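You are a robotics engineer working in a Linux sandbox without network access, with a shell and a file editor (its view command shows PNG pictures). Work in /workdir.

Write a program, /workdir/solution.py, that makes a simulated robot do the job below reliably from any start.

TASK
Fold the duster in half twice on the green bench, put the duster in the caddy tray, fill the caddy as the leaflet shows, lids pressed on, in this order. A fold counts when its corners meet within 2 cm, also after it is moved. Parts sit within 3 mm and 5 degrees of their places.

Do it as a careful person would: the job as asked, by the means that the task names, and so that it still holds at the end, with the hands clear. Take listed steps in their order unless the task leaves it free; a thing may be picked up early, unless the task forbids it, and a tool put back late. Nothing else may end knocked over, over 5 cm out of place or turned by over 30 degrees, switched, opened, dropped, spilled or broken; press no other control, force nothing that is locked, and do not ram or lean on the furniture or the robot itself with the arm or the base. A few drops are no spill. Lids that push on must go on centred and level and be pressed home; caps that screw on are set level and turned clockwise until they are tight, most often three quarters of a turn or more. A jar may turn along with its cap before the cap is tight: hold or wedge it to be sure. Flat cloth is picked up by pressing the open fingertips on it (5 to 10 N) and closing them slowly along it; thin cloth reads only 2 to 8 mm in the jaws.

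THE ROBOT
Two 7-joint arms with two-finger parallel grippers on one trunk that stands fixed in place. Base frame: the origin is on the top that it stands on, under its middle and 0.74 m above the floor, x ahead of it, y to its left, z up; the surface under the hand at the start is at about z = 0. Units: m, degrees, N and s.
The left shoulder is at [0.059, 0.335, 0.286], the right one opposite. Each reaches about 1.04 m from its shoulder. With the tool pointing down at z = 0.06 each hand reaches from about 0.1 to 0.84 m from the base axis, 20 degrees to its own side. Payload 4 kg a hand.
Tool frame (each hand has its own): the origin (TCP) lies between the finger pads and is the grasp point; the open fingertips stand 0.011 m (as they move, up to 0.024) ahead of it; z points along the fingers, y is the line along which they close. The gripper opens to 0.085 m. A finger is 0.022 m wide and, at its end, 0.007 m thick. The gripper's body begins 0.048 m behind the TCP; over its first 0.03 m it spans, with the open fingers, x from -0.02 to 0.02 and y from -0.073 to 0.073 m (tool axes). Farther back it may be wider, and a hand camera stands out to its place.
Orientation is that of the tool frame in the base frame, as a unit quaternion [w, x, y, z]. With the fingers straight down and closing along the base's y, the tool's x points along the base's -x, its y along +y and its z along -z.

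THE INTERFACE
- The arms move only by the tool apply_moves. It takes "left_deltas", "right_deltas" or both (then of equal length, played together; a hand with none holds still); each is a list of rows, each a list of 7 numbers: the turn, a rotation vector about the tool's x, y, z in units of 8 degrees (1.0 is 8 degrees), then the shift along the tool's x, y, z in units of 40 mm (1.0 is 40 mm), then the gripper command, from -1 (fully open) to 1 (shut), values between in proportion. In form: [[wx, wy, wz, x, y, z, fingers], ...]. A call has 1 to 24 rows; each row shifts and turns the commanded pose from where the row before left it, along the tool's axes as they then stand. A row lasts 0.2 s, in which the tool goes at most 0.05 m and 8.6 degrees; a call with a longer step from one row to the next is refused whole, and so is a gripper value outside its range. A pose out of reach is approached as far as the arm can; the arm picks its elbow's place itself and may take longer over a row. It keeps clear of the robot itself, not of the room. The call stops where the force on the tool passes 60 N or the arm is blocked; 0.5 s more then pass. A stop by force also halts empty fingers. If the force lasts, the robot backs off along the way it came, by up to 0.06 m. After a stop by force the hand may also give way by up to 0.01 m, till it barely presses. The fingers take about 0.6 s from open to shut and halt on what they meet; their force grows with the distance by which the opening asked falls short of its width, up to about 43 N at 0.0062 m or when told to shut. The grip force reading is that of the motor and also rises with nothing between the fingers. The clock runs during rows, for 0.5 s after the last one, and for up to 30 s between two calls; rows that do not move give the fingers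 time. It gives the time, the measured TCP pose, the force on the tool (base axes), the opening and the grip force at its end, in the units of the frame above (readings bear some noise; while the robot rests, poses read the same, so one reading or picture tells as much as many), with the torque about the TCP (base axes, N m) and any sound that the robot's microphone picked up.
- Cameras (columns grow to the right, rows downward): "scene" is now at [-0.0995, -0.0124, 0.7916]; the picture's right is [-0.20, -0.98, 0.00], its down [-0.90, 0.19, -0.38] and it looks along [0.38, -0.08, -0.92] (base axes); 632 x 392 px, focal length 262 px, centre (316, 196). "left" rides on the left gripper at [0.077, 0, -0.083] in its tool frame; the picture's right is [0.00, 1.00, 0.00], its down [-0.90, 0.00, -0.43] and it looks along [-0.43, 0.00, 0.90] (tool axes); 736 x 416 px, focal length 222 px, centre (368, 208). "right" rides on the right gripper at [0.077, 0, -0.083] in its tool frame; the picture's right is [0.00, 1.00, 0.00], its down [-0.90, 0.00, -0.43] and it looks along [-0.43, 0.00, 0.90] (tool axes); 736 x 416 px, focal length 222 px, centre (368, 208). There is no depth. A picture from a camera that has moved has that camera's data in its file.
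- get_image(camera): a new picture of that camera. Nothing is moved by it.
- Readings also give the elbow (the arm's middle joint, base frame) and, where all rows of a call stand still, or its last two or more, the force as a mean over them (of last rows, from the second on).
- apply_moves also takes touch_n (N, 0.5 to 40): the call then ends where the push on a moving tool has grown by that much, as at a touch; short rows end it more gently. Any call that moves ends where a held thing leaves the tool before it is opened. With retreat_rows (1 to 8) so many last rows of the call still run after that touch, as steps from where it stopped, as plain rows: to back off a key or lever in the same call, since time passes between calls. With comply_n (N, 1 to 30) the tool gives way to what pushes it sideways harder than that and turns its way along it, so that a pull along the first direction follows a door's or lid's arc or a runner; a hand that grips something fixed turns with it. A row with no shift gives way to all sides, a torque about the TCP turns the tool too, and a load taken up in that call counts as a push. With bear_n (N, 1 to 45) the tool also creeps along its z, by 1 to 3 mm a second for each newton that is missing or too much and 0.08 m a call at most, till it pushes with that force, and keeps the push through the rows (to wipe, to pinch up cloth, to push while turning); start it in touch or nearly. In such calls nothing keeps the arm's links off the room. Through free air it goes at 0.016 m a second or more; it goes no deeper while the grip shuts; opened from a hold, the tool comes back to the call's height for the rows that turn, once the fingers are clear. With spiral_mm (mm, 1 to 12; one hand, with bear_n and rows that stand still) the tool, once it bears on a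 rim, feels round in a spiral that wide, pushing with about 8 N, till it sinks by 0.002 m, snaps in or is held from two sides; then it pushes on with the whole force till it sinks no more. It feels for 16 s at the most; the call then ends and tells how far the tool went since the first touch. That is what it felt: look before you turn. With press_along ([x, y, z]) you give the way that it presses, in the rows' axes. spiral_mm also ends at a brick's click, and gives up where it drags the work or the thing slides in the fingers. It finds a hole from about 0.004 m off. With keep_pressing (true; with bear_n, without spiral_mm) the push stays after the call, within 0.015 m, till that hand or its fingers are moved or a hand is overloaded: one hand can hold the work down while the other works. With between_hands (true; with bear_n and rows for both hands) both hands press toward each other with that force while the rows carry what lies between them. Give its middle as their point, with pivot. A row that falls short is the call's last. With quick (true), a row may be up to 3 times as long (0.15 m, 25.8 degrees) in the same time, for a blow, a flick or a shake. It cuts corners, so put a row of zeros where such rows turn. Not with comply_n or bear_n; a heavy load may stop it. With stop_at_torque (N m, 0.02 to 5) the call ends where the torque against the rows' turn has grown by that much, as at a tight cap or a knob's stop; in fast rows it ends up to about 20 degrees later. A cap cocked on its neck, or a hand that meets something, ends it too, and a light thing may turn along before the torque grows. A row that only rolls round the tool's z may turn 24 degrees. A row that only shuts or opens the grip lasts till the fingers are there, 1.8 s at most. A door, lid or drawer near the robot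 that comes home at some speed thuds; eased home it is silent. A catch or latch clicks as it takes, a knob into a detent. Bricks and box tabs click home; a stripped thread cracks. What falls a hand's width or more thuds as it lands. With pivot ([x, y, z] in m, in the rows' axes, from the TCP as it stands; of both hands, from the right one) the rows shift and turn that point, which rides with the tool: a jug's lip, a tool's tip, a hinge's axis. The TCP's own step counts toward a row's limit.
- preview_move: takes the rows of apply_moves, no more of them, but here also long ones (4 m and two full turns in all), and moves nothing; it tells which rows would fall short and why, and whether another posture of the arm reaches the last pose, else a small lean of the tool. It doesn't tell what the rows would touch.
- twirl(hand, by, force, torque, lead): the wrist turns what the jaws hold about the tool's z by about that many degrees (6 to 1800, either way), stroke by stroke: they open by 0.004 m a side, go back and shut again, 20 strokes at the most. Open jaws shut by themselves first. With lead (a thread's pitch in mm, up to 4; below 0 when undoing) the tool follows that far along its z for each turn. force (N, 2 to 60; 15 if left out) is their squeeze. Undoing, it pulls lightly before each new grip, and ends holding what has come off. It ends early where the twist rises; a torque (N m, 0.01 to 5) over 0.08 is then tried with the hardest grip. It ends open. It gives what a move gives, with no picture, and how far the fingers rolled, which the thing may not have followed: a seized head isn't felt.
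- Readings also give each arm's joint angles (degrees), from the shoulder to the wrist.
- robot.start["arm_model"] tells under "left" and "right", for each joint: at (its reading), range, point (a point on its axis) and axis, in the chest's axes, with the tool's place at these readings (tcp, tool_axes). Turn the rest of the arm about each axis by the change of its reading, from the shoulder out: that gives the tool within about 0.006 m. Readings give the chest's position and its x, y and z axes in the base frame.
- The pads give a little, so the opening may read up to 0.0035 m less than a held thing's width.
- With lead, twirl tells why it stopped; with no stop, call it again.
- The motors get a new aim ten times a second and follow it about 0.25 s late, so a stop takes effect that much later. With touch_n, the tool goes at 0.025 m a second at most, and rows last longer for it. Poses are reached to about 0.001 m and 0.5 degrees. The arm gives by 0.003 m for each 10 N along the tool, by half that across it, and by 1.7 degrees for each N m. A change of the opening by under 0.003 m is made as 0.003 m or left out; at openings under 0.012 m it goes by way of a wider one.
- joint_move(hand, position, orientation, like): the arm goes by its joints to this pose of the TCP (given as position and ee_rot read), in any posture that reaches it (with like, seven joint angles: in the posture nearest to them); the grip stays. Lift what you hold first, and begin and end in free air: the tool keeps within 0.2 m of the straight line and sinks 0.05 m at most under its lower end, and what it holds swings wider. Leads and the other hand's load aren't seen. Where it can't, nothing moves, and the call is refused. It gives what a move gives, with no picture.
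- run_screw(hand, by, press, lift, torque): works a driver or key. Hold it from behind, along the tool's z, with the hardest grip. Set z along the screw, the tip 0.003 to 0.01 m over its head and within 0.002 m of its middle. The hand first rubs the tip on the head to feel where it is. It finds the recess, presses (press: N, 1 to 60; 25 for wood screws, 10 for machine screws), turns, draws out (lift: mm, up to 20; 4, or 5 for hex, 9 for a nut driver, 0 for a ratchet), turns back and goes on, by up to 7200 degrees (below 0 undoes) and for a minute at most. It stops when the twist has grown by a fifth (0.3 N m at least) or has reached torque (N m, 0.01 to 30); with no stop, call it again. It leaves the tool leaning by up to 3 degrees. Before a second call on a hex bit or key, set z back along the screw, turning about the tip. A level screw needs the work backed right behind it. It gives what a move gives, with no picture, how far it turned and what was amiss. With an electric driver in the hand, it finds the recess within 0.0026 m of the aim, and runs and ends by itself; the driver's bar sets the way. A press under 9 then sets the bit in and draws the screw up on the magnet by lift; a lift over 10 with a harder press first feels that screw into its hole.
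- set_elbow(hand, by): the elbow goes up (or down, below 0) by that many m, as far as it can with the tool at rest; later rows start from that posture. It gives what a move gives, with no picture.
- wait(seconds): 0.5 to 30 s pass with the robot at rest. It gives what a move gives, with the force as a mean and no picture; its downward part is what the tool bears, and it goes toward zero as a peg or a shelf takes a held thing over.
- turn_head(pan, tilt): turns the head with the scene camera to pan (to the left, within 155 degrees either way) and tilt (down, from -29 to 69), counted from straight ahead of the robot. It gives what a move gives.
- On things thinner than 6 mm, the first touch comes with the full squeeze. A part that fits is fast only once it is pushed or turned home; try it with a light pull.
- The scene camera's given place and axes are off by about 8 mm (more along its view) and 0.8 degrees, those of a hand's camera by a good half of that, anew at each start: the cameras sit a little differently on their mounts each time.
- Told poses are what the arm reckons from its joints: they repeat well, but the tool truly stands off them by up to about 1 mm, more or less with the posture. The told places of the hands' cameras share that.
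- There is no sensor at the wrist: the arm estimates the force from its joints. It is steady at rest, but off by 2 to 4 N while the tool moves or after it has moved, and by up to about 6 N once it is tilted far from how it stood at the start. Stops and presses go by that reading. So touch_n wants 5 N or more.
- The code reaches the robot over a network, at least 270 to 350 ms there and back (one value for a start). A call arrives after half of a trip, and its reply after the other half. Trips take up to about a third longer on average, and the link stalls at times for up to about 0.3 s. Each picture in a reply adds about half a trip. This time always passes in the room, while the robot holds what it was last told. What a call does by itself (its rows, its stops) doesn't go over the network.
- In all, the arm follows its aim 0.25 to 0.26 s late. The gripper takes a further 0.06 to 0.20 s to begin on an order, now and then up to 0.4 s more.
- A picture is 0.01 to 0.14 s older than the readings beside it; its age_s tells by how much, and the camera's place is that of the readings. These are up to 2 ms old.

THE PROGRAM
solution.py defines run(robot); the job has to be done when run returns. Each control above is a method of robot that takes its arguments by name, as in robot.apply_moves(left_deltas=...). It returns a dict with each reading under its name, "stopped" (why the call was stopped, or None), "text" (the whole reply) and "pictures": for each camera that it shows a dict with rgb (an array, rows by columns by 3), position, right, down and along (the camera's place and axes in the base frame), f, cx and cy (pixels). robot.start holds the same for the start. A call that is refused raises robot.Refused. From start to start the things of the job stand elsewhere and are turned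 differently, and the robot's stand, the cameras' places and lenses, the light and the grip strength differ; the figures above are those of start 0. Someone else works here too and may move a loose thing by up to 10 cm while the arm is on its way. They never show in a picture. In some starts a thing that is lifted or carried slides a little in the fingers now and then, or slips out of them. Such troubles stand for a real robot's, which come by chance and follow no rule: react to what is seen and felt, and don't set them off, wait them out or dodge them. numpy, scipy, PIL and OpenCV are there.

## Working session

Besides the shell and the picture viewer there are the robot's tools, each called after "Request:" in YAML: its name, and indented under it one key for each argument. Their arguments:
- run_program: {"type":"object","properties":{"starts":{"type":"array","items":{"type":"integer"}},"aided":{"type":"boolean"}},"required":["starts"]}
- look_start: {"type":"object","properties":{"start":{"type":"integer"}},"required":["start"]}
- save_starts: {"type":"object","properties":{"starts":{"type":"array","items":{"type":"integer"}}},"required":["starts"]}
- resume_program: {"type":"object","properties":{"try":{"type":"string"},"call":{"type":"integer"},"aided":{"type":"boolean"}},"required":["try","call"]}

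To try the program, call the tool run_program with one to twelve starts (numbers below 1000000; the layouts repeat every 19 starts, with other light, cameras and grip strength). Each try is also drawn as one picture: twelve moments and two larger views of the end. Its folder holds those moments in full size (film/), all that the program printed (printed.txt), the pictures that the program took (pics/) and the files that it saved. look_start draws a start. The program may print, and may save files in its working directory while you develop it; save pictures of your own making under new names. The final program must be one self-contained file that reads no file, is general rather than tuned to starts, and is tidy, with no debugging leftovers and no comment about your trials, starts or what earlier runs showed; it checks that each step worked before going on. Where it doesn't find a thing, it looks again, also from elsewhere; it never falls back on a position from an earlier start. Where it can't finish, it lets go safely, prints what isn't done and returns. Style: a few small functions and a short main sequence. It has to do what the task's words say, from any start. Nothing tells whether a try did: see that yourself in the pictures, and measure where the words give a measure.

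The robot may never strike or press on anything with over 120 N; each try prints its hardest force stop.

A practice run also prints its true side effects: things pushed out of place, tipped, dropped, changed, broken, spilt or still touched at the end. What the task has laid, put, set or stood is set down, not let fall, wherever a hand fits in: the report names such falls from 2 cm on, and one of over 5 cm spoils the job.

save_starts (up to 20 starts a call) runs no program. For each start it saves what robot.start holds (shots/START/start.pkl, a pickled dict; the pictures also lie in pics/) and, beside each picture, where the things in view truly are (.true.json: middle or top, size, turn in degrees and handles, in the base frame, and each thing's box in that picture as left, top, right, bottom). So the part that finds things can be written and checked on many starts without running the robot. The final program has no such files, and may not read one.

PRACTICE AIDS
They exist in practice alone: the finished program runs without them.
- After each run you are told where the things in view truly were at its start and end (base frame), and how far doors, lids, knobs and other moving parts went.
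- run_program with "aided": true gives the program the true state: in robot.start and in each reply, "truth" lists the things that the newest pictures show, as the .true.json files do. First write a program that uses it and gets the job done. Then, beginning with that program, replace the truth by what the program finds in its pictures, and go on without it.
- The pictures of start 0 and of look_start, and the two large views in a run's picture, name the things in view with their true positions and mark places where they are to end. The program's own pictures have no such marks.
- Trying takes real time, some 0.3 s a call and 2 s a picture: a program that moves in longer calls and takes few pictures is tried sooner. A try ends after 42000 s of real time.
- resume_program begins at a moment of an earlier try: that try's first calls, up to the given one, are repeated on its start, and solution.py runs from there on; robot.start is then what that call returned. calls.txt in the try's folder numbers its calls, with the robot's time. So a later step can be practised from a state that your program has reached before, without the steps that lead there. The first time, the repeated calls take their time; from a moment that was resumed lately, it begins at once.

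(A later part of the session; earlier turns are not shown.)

View /workdir/v/a.png

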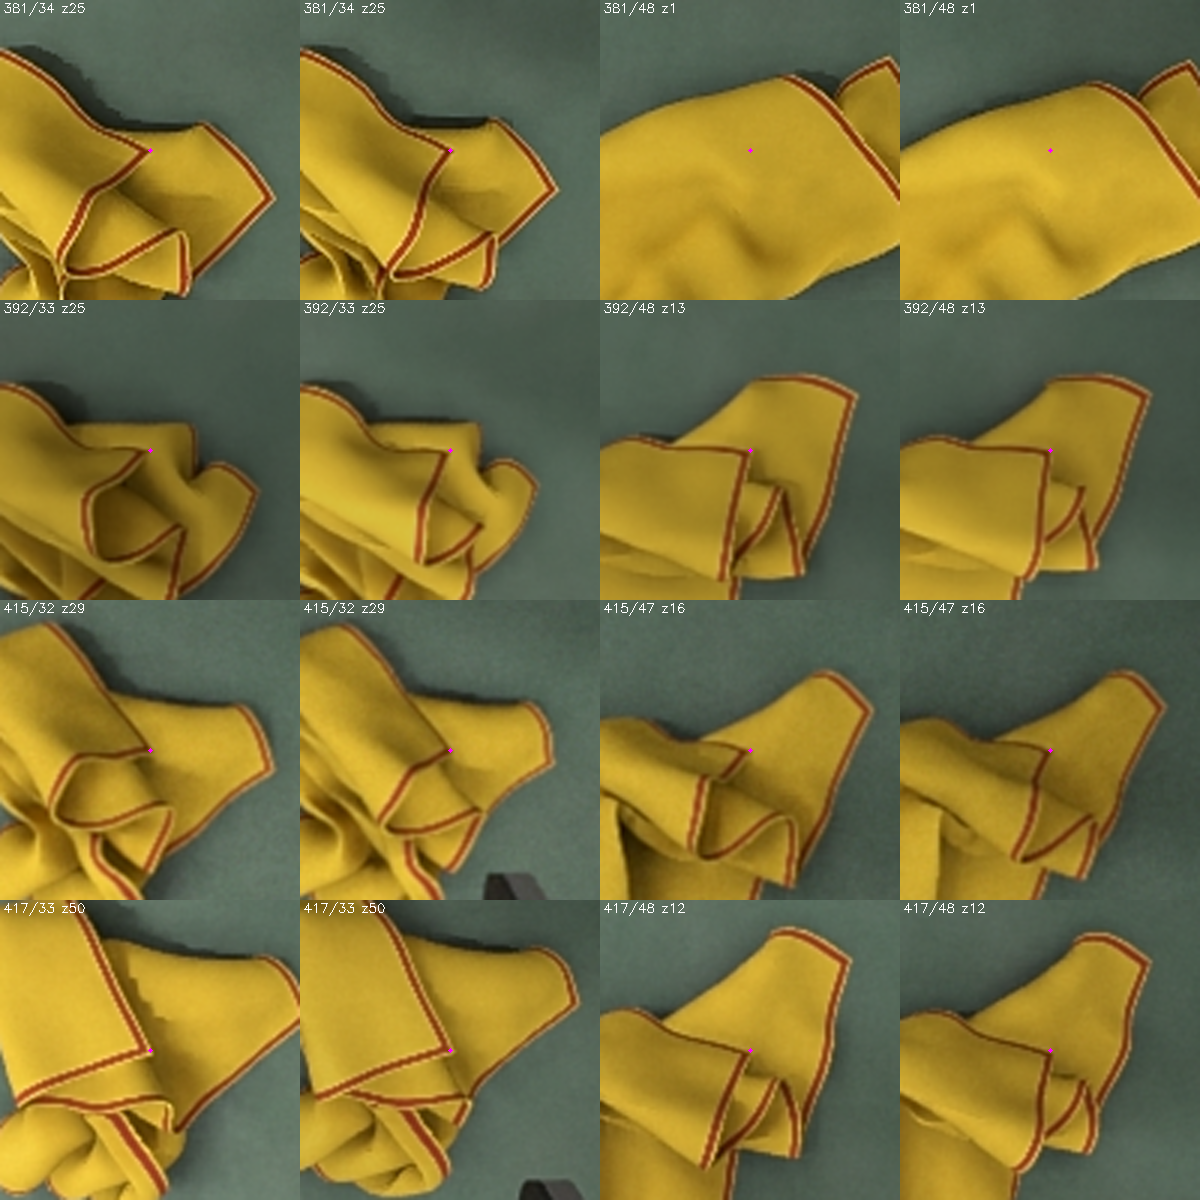

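```bash
cd /workdir && cat > dev/mk_views.py <<'EOF'
# cache of overviews (redness + cameras) for detector work
import sys; sys.path.insert(0,'/workdir/dev')
from views import *
import pickle
out=[]
for key,P,d in views(*sys.argv[2:]):
    if d is None: continue
    c=np.array(d['centre'])
    out.append(dict(key=key,corners=np.array(d['own_corners']),centre=c,open=d['lies_open'],pics=[(np.float16(p.rgb),p.camera,p.focal,p.centre,p.free) for p in P]))
    if d['lies_open']>.8 or d['lies_open']<.1: out.pop()
pickle.dump(out,open(sys.argv[1],'wb')); print(len(out))
EOF
df -h /tmp /workdir | tail -2; free -g | head -2; time python3 dev/mk_views.py /tmp/v42.pkl 042; ls -la /tmp/v42.pkl; cat src/10_geom.py | sed -n 1,120p
```

```text
/dev/vda        252G   12G   70G  15% /
/dev/vda        252G   12G   70G  15% /
               total        used        free      shared  buff/cache   available
Mem:               3           0           3           0           0           3
132
-rw-r--r-- 1 agent agent 565924704 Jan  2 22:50 /tmp/v42.pkl
import itertools
from contextlib import suppress
from copy import copy
from dataclasses import dataclass, replace
from functools import cached_property

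import cv2
import numpy as np
from numpy.linalg import inv
from scipy import ndimage, optimize
from scipy.spatial.transform import Rotation, Slerp

X, Y, Z = np.eye(3)
HANDS = ("left", "right")


class Trouble(Exception):
    """A step did not work out."""


class Slipped(Trouble):
    """What the fingers held has left them."""


class NoRoom(Trouble):
    """A step cannot be made in this way; nothing has been touched."""


# ---------------------------------------------------------------- geometry

def norm(v):
    return np.linalg.norm(v, axis=-1)


def unit(v):
    v = np.asarray(v, float)
    return v / np.maximum(norm(v), 1e-12)[..., None]


def turn(axis, degrees):
    return Rotation.from_rotvec(unit(axis) * np.radians(degrees)).as_matrix()


def pose(position, rotation=np.eye(3)):
    frame = np.eye(4)
    frame[:3, :3], frame[:3, 3] = rotation, position
    return frame


def shifted(frame, by):
    moved = frame.copy()
    moved[..., :3, 3] += by
    return moved


def raised(frame, height):
    return shifted(frame, Z * max(height - frame[2, 3], 0))


def spun(degrees, axis=Z):
    return pose((0, 0, 0), turn(axis, degrees))


def about(point, motion):
    return pose(point) @ motion @ pose(-point)


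def apply(frame, points):
    return np.asarray(points) @ np.swapaxes(frame[..., :3, :3], -1, -2) + (
        frame[..., None, :3, 3] if frame.ndim > 2 else frame[:3, 3])


def turned_by(frame):
    return np.degrees(np.arccos(np.clip((np.trace(frame[..., :3, :3], axis1=-2, axis2=-1) - 1) / 2, -1, 1)))


def angle_between(a, b):
    return np.degrees(np.arccos(np.clip(np.sum(unit(a) * unit(b), -1), -1, 1)))


def heading(degrees):
    return turn(Z, degrees) @ X


def bearing(v):
    return np.degrees(np.arctan2(v[1], v[0]))


def level(point, height=0.0):
    return np.array([point[0], point[1], height])


def downward(yaw=0.0, lean=0.0, roll=0.0):
    """Tool axes with the fingers down. The camera looks towards `yaw`; `lean` tips the fingers that way too."""
    return Rotation.from_euler("ZXY", [yaw, roll, -lean], degrees=True).as_matrix() * [-1, 1, -1]


def spaced(frames, speed, spin, ease=True):
    """Cut a path of poses per hand into rows of 0.2 s that all hands play together."""
    legs = [np.maximum(norm(np.diff(f[:, :3, 3], axis=0)) / speed, np.degrees(Rotation.from_matrix(
        np.swapaxes(f[:-1, :3, :3], 1, 2) @ f[1:, :3, :3]).magnitude()) / spin) for f in frames]
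    times = np.r_[0, np.cumsum(np.max(legs, axis=0) + 1e-5)]
    count = int(np.ceil(times[-1] / 0.2 * (4 / 3 if ease else 1)))
    middle = np.arange(count) + 0.5
    pace = np.minimum(1, np.minimum(middle, count - middle) * 4 / count) if ease else np.ones(count)
    when = np.minimum(np.r_[0, np.cumsum(pace)] / pace.sum() * times[-1], times[-1])
    paths = []
    for f in frames:
        path = np.tile(np.eye(4), (count + 1, 1, 1))
        path[:, :3, :3] = Slerp(times, Rotation.from_matrix(f[:, :3, :3]))(when).as_matrix()
        path[:, :3, 3] = np.transpose([np.interp(when, times, f[:, k, 3]) for k in range(3)])
        paths.append(path)
    return paths


def rough_rows(*paths):
    """Paths cut finely enough to plan with."""
    return spaced([np.array([p[0], *p]) for p in paths], 0.15, 50, ease=False)


real	0m9.569s
user	0m6.994s
sys	0m1.662s
```

```bash
cd /workdir && cat > dev/t_v.py <<'EOF'
import sys,pickle,time; sys.path.insert(0,'/workdir/dev')
from t_top import *
def redness(p):
    rgb=cv2.GaussianBlur(p.rgb,(0,0),.5); return np.where(p.free,rgb@np.float32([1.67,-2.4,1.15])/(rgb[...,0]+.15),0)
def find(P,V,top=3):
    R=[redness(p) for p in P]
    for i,p in enumerate(P):
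        R[i]=np.minimum(R[i]/np.percentile(R[i][R[i]>.2],70),1)
    def hem(pts): return np.min([sample(r,p.project(pts)) for r,p in zip(R,P)],axis=0)
    px=np.argwhere((R[0]>.6))[:,::-1]
    inside=V.at(grown(V.mask,12),P[0].on_level(px,.02))>.5; px=px[inside]
    spots=np.concatenate([P[0].on_level(px,z) for z in np.arange(.008,.064,.002)]); spots=spots[hem(spots)>.6]
    ways=np.array([turn(Z,a)@turn(Y,e)@X for e in range(-45,46,15) for a in range(0,360,8)],np.float32)
    spots=np.float32(spots)
    arms=np.mean([hem(spots[:,None]+t*ways) for t in (.005,.009,.013,.017,.021)],axis=0)
    beyond=np.mean([hem(spots[:,None]-t*ways) for t in (.005,.008)],axis=0)
    arms=arms-.5*beyond
    I,J=np.nonzero(np.triu(np.abs(ways@ways.T)<.15))
    out=[]
    for k in np.flatnonzero(arms.max(axis=1)>.7):
        s=np.minimum(arms[k,I],arms[k,J]); b=s.argmax(); out.append((s[b],spots[k],ways[I[b]],ways[J[b]]))
    out.sort(key=lambda o:-o[0]); res=[]
    for o in out:
        if all(norm((o[1]-r[1])[:2])>.012 for r in res): res.append(o)
        if len(res)==top: break
    return res
if __name__=='__main__':
    D=pickle.load(open(sys.argv[1],'rb')); ims=[]
    for d in D:
        if sys.argv[2:] and d['key'] not in sys.argv[2:]: continue
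        P=[Picture(np.float32(a),*r) for a,*r in d['pics']]; V=TopView(P,d['centre']); t=time.time(); res=find(P,V); C=d['corners']
        print(d['key'],d['open'],(C[:,2]*1000).astype(int),*[f"| {s:.2f} z{p[2]*1000:.0f} c{norm(C-p).argmin()}:{norm(C-p).min()*1000:.0f} n{np.abs(np.cross(a,b)[2]):.2f}" for s,p,a,b in res],f'{time.time()-t:.1f}s')
EOF
python3 dev/t_v.py /tmp/v42.pkl 381/34 381/48 392/33 392/48 392/65 392/80 392/96 415/32 415/47 415/63 415/78 417/33 417/48 417/64 417/79 383/32 383/50 402/29 396/29 396/44 396/59 398/44 398/59
```

```text
381/34 0.2 [ 5  1 25  1] | 1.05 z8 c3:8 n0.70 | 1.02 z12 c2:94 n0.00 | 1.00 z16 c2:61 n0.36 1.5s
381/48 0.47 [1 1 1 1] | 1.06 z18 c3:88 n0.39 | 1.05 z12 c3:12 n0.53 | 1.03 z8 c0:34 n0.39 1.7s
383/32 0.23 [ 1 11  1  1] | 0.95 z8 c2:26 n0.43 | 0.92 z8 c3:8 n0.14 | 0.92 z54 c0:61 n0.26 1.0s
383/50 0.54 [1 1 1 1] | 1.03 z12 c3:59 n0.39 | 1.02 z8 c0:31 n0.39 | 1.00 z8 c3:37 n0.32 2.7s
392/33 0.21 [10  5 25  1] | 0.86 z42 c2:66 n0.07 | 0.84 z30 c2:66 n0.39 | 0.83 z28 c2:37 n0.51 0.8s
392/48 0.44 [ 1  1 13  1] | 1.04 z8 c3:9 n0.96 | 1.00 z14 c1:27 n0.39 | 1.00 z30 c3:34 n0.39 2.6s
392/65 0.51 [ 1  1 15  1] | 0.99 z8 c3:9 n0.96 | 0.99 z8 c0:9 n0.73 | 0.95 z36 c0:42 n0.39 2.7s
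392/80 0.54 [ 1  1 15  2] | 1.01 z8 c0:8 n0.92 | 1.00 z14 c3:20 n0.17 | 1.00 z8 c3:9 n0.51 5.8s
392/96 0.55 [ 1  1 15  2] | 1.01 z14 c3:14 n0.39 | 0.99 z14 c0:16 n0.63 | 0.97 z22 c2:69 n0.46 2.4s
396/29 0.2 [ 1  3 29  1] | 1.01 z48 c0:54 n0.43 | 0.92 z58 c0:62 n0.43 | 0.91 z52 c2:48 n0.03 1.0s
396/44 0.45 [1 1 1 1] | 1.07 z8 c3:8 n0.39 | 1.07 z8 c3:28 n0.39 | 1.00 z14 c0:44 n0.32 1.8s
396/59 0.64 [1 1 1 1] | 1.00 z10 c0:12 n0.84 | 1.00 z8 c3:8 n0.39 | 0.98 z10 c2:10 n0.03 2.3s
398/44 0.41 [ 4  2 12  1] | 1.03 z8 c3:9 n0.96 | 1.03 z10 c3:41 n0.39 | 1.02 z18 c0:32 n0.39 2.5s
398/59 0.46 [ 2  1 14  1] | 1.03 z10 c3:11 n0.84 | 1.00 z30 c3:34 n0.39 | 0.98 z30 c3:48 n0.32 2.6s
402/29 0.23 [ 1 11  1  1] | 0.98 z58 c0:66 n0.26 | 0.95 z8 c2:27 n0.14 | 0.91 z8 c2:40 n0.43 1.1s
415/32 0.2 [ 1  3 29  1] | 0.96 z46 c0:51 n0.43 | 0.90 z54 c2:51 n0.93 | 0.88 z42 c0:47 n0.14 0.8s
415/47 0.4 [ 1  1 16  1] | 1.01 z12 c3:13 n0.43 | 1.00 z12 c3:32 n0.39 | 0.95 z14 c0:44 n0.32 1.8s
415/63 0.52 [ 1  1 15  1] | 0.95 z8 c1:24 n0.32 | 0.95 z10 c3:10 n0.39 | 0.94 z28 c2:61 n0.07 2.0s
415/78 0.53 [ 1  1 18  1] | 0.99 z30 c2:61 n0.00 | 0.98 z18 c2:63 n0.39 | 0.97 z8 c3:29 n0.46 1.7s
417/33 0.2 [ 1  8 50  1] | 1.03 z20 c0:51 n0.20 | 0.99 z44 c2:34 n0.14 | 0.99 z56 c2:7 n0.70 1.7s
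417/48 0.4 [ 2  2 12  1] | 1.06 z10 c3:11 n0.48 | 1.05 z32 c3:36 n0.39 | 1.02 z8 c3:29 n0.39 2.4s
417/64 0.46 [ 2  1 16  1] | 1.01 z12 c3:13 n0.35 | 0.98 z24 c1:30 n0.39 | 0.97 z38 c3:43 n0.39 2.6s
417/79 0.46 [ 1  2 16  1] | 1.04 z10 c2:51 n0.26 | 1.01 z14 c3:16 n0.43 | 0.99 z14 c2:34 n0.03 1.4s
```

```bash
cd /workdir && cat > dev/t_v.py <<'EOF'
import sys,pickle,time; sys.path.insert(0,'/workdir/dev')
from t_top import *
def redness(p):
    rgb=cv2.GaussianBlur(p.rgb,(0,0),.5); return np.where(p.free,rgb@np.float32([1.67,-2.4,1.15])/(rgb[...,0]+.15),0)
H=.02
def vees(p,V):
    red=redness(p); st=np.arange(-.3,.3,.001); g=level(V.origin+[.3,.3,0],H)+np.stack(np.meshgrid(st,st,[0],indexing='ij'),-1)[:,:,0]
    red=sample(red,p.project(g))*grown(V.mask,12)
    red=(red/np.maximum(ndimage.maximum_filter(red,7),.25)).clip(0)
    cells=np.argwhere(red>.6); ways=np.array([heading(a)[:2] for a in range(0,360,5)])
    at=lambda t:sample(red,(cells[:,None]+t*ways)[...,::-1])
    arms=np.mean([at(t) for t in range(2,20,2)],axis=0)-np.roll(np.mean([at(t) for t in (4,6,8)],axis=0),36,axis=1)
    S=np.array([np.minimum(arms,np.roll(arms,-k,axis=1)) for k in range(9,23)]).transpose(1,0,2).reshape(len(cells),-1)
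    res=[]
    for i in np.argsort(-S.max(axis=1)):
        k,a=divmod(S[i].argmax(),72)
        if S[i].max()<.55: break
        q=g[tuple(cells[i])]
        if all(norm(q-r[1])>.008 for r in res): res.append((S[i].max(),q,5*a,5*(k+9)))
    return res
def find(P,V):
    out=[]
    for a,b in itertools.product(*(vees(p,V) for p in P)):
        o=[p.camera[:3,3] for p in P]; r=[a[1]-o[0],b[1]-o[1]]
        t=np.linalg.lstsq(np.transpose([r[0],-r[1]]),o[1]-o[0],rcond=None)[0]; A,B=o[0]+t[0]*r[0],o[1]+t[1]*r[1]
        ma,mb=a[2]+a[3]/2,b[2]+b[3]/2
        if norm(A-B)<.004 and -.01<A[2]<.08 and abs((ma-mb+180)%360-180)<30: out.append((min(a[0],b[0]),(A+B)/2,a[3],b[3],bearing(heading(ma)+heading(mb))))
    return sorted(out,key=lambda o:-o[0])
if __name__=='__main__':
    D=pickle.load(open(sys.argv[1],'rb')); ims=[]
    for d in D:
        if sys.argv[2:] and d['key'] not in sys.argv[2:]: continue
        P=[Picture(np.float32(a),*r) for a,*r in d['pics']]; V=TopView(P,d['centre']); t=time.time(); res=[r for r in find(P,V) if r[1][2]>.007]; C=d['corners']
        print(d['key'],d['open'],(C[:,2]*1000).astype(int),*[f"| {s:.2f} z{p[2]*1000:.0f} c{norm(C-p).argmin()}:{norm(C-p).min()*1000:.0f} {a},{b} >{w:.0f}" for s,p,a,b,w in res[:4]])
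EOF
python3 dev/t_v.py /tmp/v42.pkl 381/34 381/48 392/33 392/48 392/65 392/80 392/96 415/32 415/47 415/63 415/78 417/33 417/48 417/64 417/79 383/32 383/50 402/29 396/29 396/44 396/59 398/29 398/44 398/59 398/74 411/30 411/45 411/60 430/33 430/48 430/65 436/29 436/44 436/60 436/75
```

```text
381/34 0.2 [ 5  1 25  1] | 0.84 z28 c2:5 70,85 >119
381/48 0.47 [1 1 1 1] | 0.74 z8 c0:10 85,75 >30 | 0.66 z20 c3:22 110,100 >-160 | 0.65 z24 c3:25 95,110 >171
383/32 0.23 [ 1 11  1  1] | 0.58 z56 c0:63 110,90 >142 | 0.56 z28 c3:30 110,100 >142 | 0.55 z12 c1:1 95,90 >-56
383/50 0.54 [1 1 1 1] | 0.62 z21 c3:23 95,110 >164 | 0.57 z20 c3:23 110,95 >-164 | 0.56 z17 c3:50 110,100 >25
392/33 0.21 [10  5 25  1] | 0.71 z20 c3:22 110,110 >142 | 0.65 z25 c2:33 110,110 >-178 | 0.57 z9 c2:27 80,70 >-15
392/48 0.44 [ 1  1 13  1] | 0.76 z14 c2:3 80,85 >141 | 0.62 z12 c1:22 90,110 >155 | 0.62 z26 c3:30 110,95 >149 | 0.56 z23 c2:25 45,45 >-165
392/65 0.51 [ 1  1 15  1] | 0.79 z14 c2:3 80,90 >132 | 0.70 z28 c2:23 50,45 >-161 | 0.60 z29 c3:33 110,90 >147 | 0.58 z36 c2:24 100,90 >145
392/80 0.54 [ 1  1 15  2] | 0.98 z14 c1:39 110,110 >-60 | 0.98 z17 c1:53 100,110 >-123 | 0.98 z17 c1:50 110,80 >-125 | 0.98 z20 c1:45 105,85 >-88
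392/96 0.55 [ 1  1 15  2] | 0.71 z20 c2:7 65,85 >115 | 0.58 z26 c0:30 100,85 >29
396/29 0.2 [ 1  3 29  1] | 0.66 z55 c2:59 110,110 >-58 | 0.59 z55 c2:49 110,100 >-105 | 0.58 z73 c2:55 110,110 >-120
396/44 0.45 [1 1 1 1] | 0.65 z9 c3:59 60,55 >46 | 0.63 z15 c0:42 110,110 >-155
396/59 0.64 [1 1 1 1] | 0.59 z21 c3:22 110,105 >141
398/29 0.2 [ 1  8 50  1] | 0.85 z53 c2:6 85,75 >88 | 0.59 z66 c2:51 45,60 >-86
398/44 0.41 [ 4  2 12  1] | 0.72 z14 c2:18 65,45 >-163 | 0.59 z17 c2:6 70,80 >130
398/59 0.46 [ 2  1 14  1] | 0.72 z17 c2:5 80,85 >126 | 0.68 z31 c2:21 70,45 >-149
398/74 0.47 [ 1  2 15  1] | 0.77 z20 c2:6 85,75 >165 | 0.75 z28 c2:20 55,60 >-131 | 0.62 z38 c2:54 110,45 >-46
402/29 0.23 [ 1 11  1  1] | 0.59 z50 c0:58 110,80 >142 | 0.59 z14 c1:6 105,105 >-65 | 0.57 z29 c3:31 110,105 >146
411/30 0.21 [10  5 25  1] | 0.58 z23 c2:39 50,45 >171 | 0.57 z8 c1:4 105,85 >-43
411/45 0.45 [ 1  1 13  1] | 0.72 z17 c1:26 105,110 >159 | 0.68 z14 c2:3 75,85 >138 | 0.58 z26 c2:26 45,45 >-160 | 0.57 z31 c3:35 110,95 >151
411/60 0.51 [ 1  1 14  1] | 0.68 z20 c2:7 80,85 >131 | 0.67 z29 c2:26 45,45 >-168 | 0.62 z8 c2:28 60,45 >-179 | 0.57 z26 c3:29 105,90 >144
415/32 0.2 [ 1  3 29  1] | 0.68 z60 c2:62 110,110 >-53 | 0.58 z11 c1:12 110,110 >-72
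415/47 0.4 [ 1  1 16  1] | 0.63 z17 c0:42 110,110 >-155
415/63 0.52 [ 1  1 15  1] | 0.66 z46 c2:68 60,45 >-51 | 0.66 z69 c2:81 60,55 >-36 | 0.57 z51 c2:69 70,55 >-19 | 0.55 z27 c3:30 110,105 >139
415/78 0.53 [ 1  1 18  1] | 0.70 z51 c2:70 45,50 >-44 | 0.60 z56 c2:70 55,60 >-11 | 0.56 z48 c2:44 60,100 >-168
417/33 0.2 [ 1  8 50  1] | 0.74 z50 c2:4 80,80 >88
417/48 0.4 [ 2  2 12  1] | 0.71 z12 c2:20 65,45 >-163 | 0.67 z14 c0:13 110,105 >-159
417/64 0.46 [ 2  1 16  1] | 0.70 z20 c2:6 75,80 >126 | 0.69 z28 c2:18 70,50 >-145
417/79 0.46 [ 1  2 16  1] | 0.74 z23 c2:17 50,55 >-116 | 0.66 z20 c2:6 85,70 >164 | 0.64 z43 c2:58 110,45 >-49
430/33 0.21 [10  5 25  1] | 0.71 z18 c3:19 110,110 >147 | 0.69 z12 c3:22 110,110 >178 | 0.56 z26 c2:58 100,55 >-36
430/48 0.44 [ 1  1 14  1] | 0.63 z17 c1:26 90,110 >158 | 0.61 z17 c2:6 80,85 >139 | 0.59 z22 c1:40 100,110 >-25 | 0.57 z14 c3:20 110,110 >165
430/65 0.51 [ 1  1 14  1] | 0.71 z14 c2:4 85,90 >129 | 0.70 z20 c2:21 50,45 >-164 | 0.58 z26 c3:30 110,95 >149
436/29 0.2 [ 1  8 50  1] | 0.81 z52 c2:5 80,80 >88 | 0.66 z65 c2:54 45,50 >-81
436/44 0.38 [1 2 9 1] | 0.79 z28 c2:26 55,45 >-160 | 0.73 z9 c0:9 110,100 >-155
436/60 0.47 [ 1  1 13  1] | 0.74 z25 c2:18 65,55 >-143 | 0.60 z23 c3:26 110,100 >152
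436/75 0.46 [ 1  2 15  1] | 0.73 z20 c2:15 50,55 >-116 | 0.61 z17 c2:5 85,70 >159 | 0.61 z40 c2:55 110,45 >-46
```

```bash
cd /workdir && cat > dev/exp22.py <<'EOF'
import os
S=int(os.getcwd().split('start')[1]); VAR=(S//19)%4
EX={'n':0,'done':False}
def peel(rig,view,p,point,goal,tilt):
    way=unit(level(goal-p)); out=heading(point); end=45
    def held(q,h,a,t): return {"left":(level(q,h),a+270 if tilt else a+180,0,-t)}
    z=p[2]
    if tilt:
        pre=[held(p+0.02*out,z+0.03,point,tilt),held(p+0.006*out,max(z,0.0145),point,tilt),held(p-0.012*out,max(z,0.0145),point,tilt)]; op=0.03
    else:
        pre=[held(p-0.012*out,z+0.05,point,0),held(p-0.012*out,z+0.02,point,0),held(p-0.012*out,max(z-0.012,0.005),point,0)]; op=0.04
    path=[held(p+0.01*out,z+0.03,point,tilt),held(p+0.05*heading(0),0.06,point+35,tilt*.8),held((p+goal)/2+0.03*X,0.05,(point+end)/2+20,tilt*.8),held(goal-0.04*way,0.02,end,tilt*.7),held(goal,0.01,end,tilt*.7)]
    M=holding(rig,pre+path); log('  z axes',[mm(m['left'][:3,2]) for m in (M[2],M[-1])])
    off=stepped(M[-1],0.012*heading(end),0.02*heading(end)+0.02*Z,0.06*Z+0.02*heading(end))
    rig.jaws({"left":op}); rig.travel("left",*[m['left'] for m in M+off])
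    rig.glide({"left":[m['left'] for m in M[1:3]]},0.04)
    cnote(rig,'at',['left'])
    rig.jaws({"left":0},6); cnote(rig,'shut',['left'])
    carry(rig,M[3:5],0.06); cnote(rig,'up',['left']); rig.robot.get_image(camera='scene')
    carry(rig,M[5:],0.08); cnote(rig,'laid',['left'])
    release(rig,off)
    return (view.middle+goal)/2
_draw_out=draw_out
def draw_out(rig,view):
    EX['n']+=1
    C,t=tc(rig)
    if EX['n']==2+VAR//2 and C[2,2]>.007:
        log('ACT P'+str(VAR)); out=unit(np.cross(Z,C[3]-C[0]))
        goal=level(C[3]+0.3*out).clip(beside(rig,.25,.2),beside(rig,.66,.6))
        return peel(rig,view,C[2],-48,goal,40*(VAR%2))
    if EX['n']>9: raise SystemExit
    return _draw_out(rig,view)
def fold_once(rig,view): raise SystemExit
def lift_open(rig,view,afresh): log('ACT LIFT'); raise SystemExit
def flatten_and_fold(rig, view, attempt):
    widest, idle = view.area, 0
    while on_bench(rig, view):
        if view.middle_line is not None and view.flaws == 0: raise SystemExit
        view = overview(rig, draw_out(rig, view)); vnote(rig, view)
_run=run
def run(robot):
    with suppress(SystemExit): _run(robot)
EOF
bash dev/build.sh dev/notes.py dev/exp22.py; python3 - <<'EOF'
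import sys; sys.path.insert(0,'/workdir/dev')
from t_top import *
for a in(-48,45): print(a, downward(a+270,0,-40)[:,2].round(2), heading(a).round(2))
print([ (s,s%19,(s//19)%4) for s in range(76,152) if s%19 in (12,16,18)])
EOF
```

```text
DUPLICATES ['draw_out', 'fold_once', 'lift_open', 'flatten_and_fold', 'run']
-48 [-0.43  0.48 -0.77] [ 0.67 -0.74  0.  ]
45 [-0.45 -0.45 -0.77] [0.71 0.71 0.  ]
[(88, 12, 0), (92, 16, 0), (94, 18, 0), (107, 12, 1), (111, 16, 1), (113, 18, 1), (126, 12, 2), (130, 16, 2), (132, 18, 2), (145, 12, 3), (149, 16, 3), (151, 18, 3)]
```

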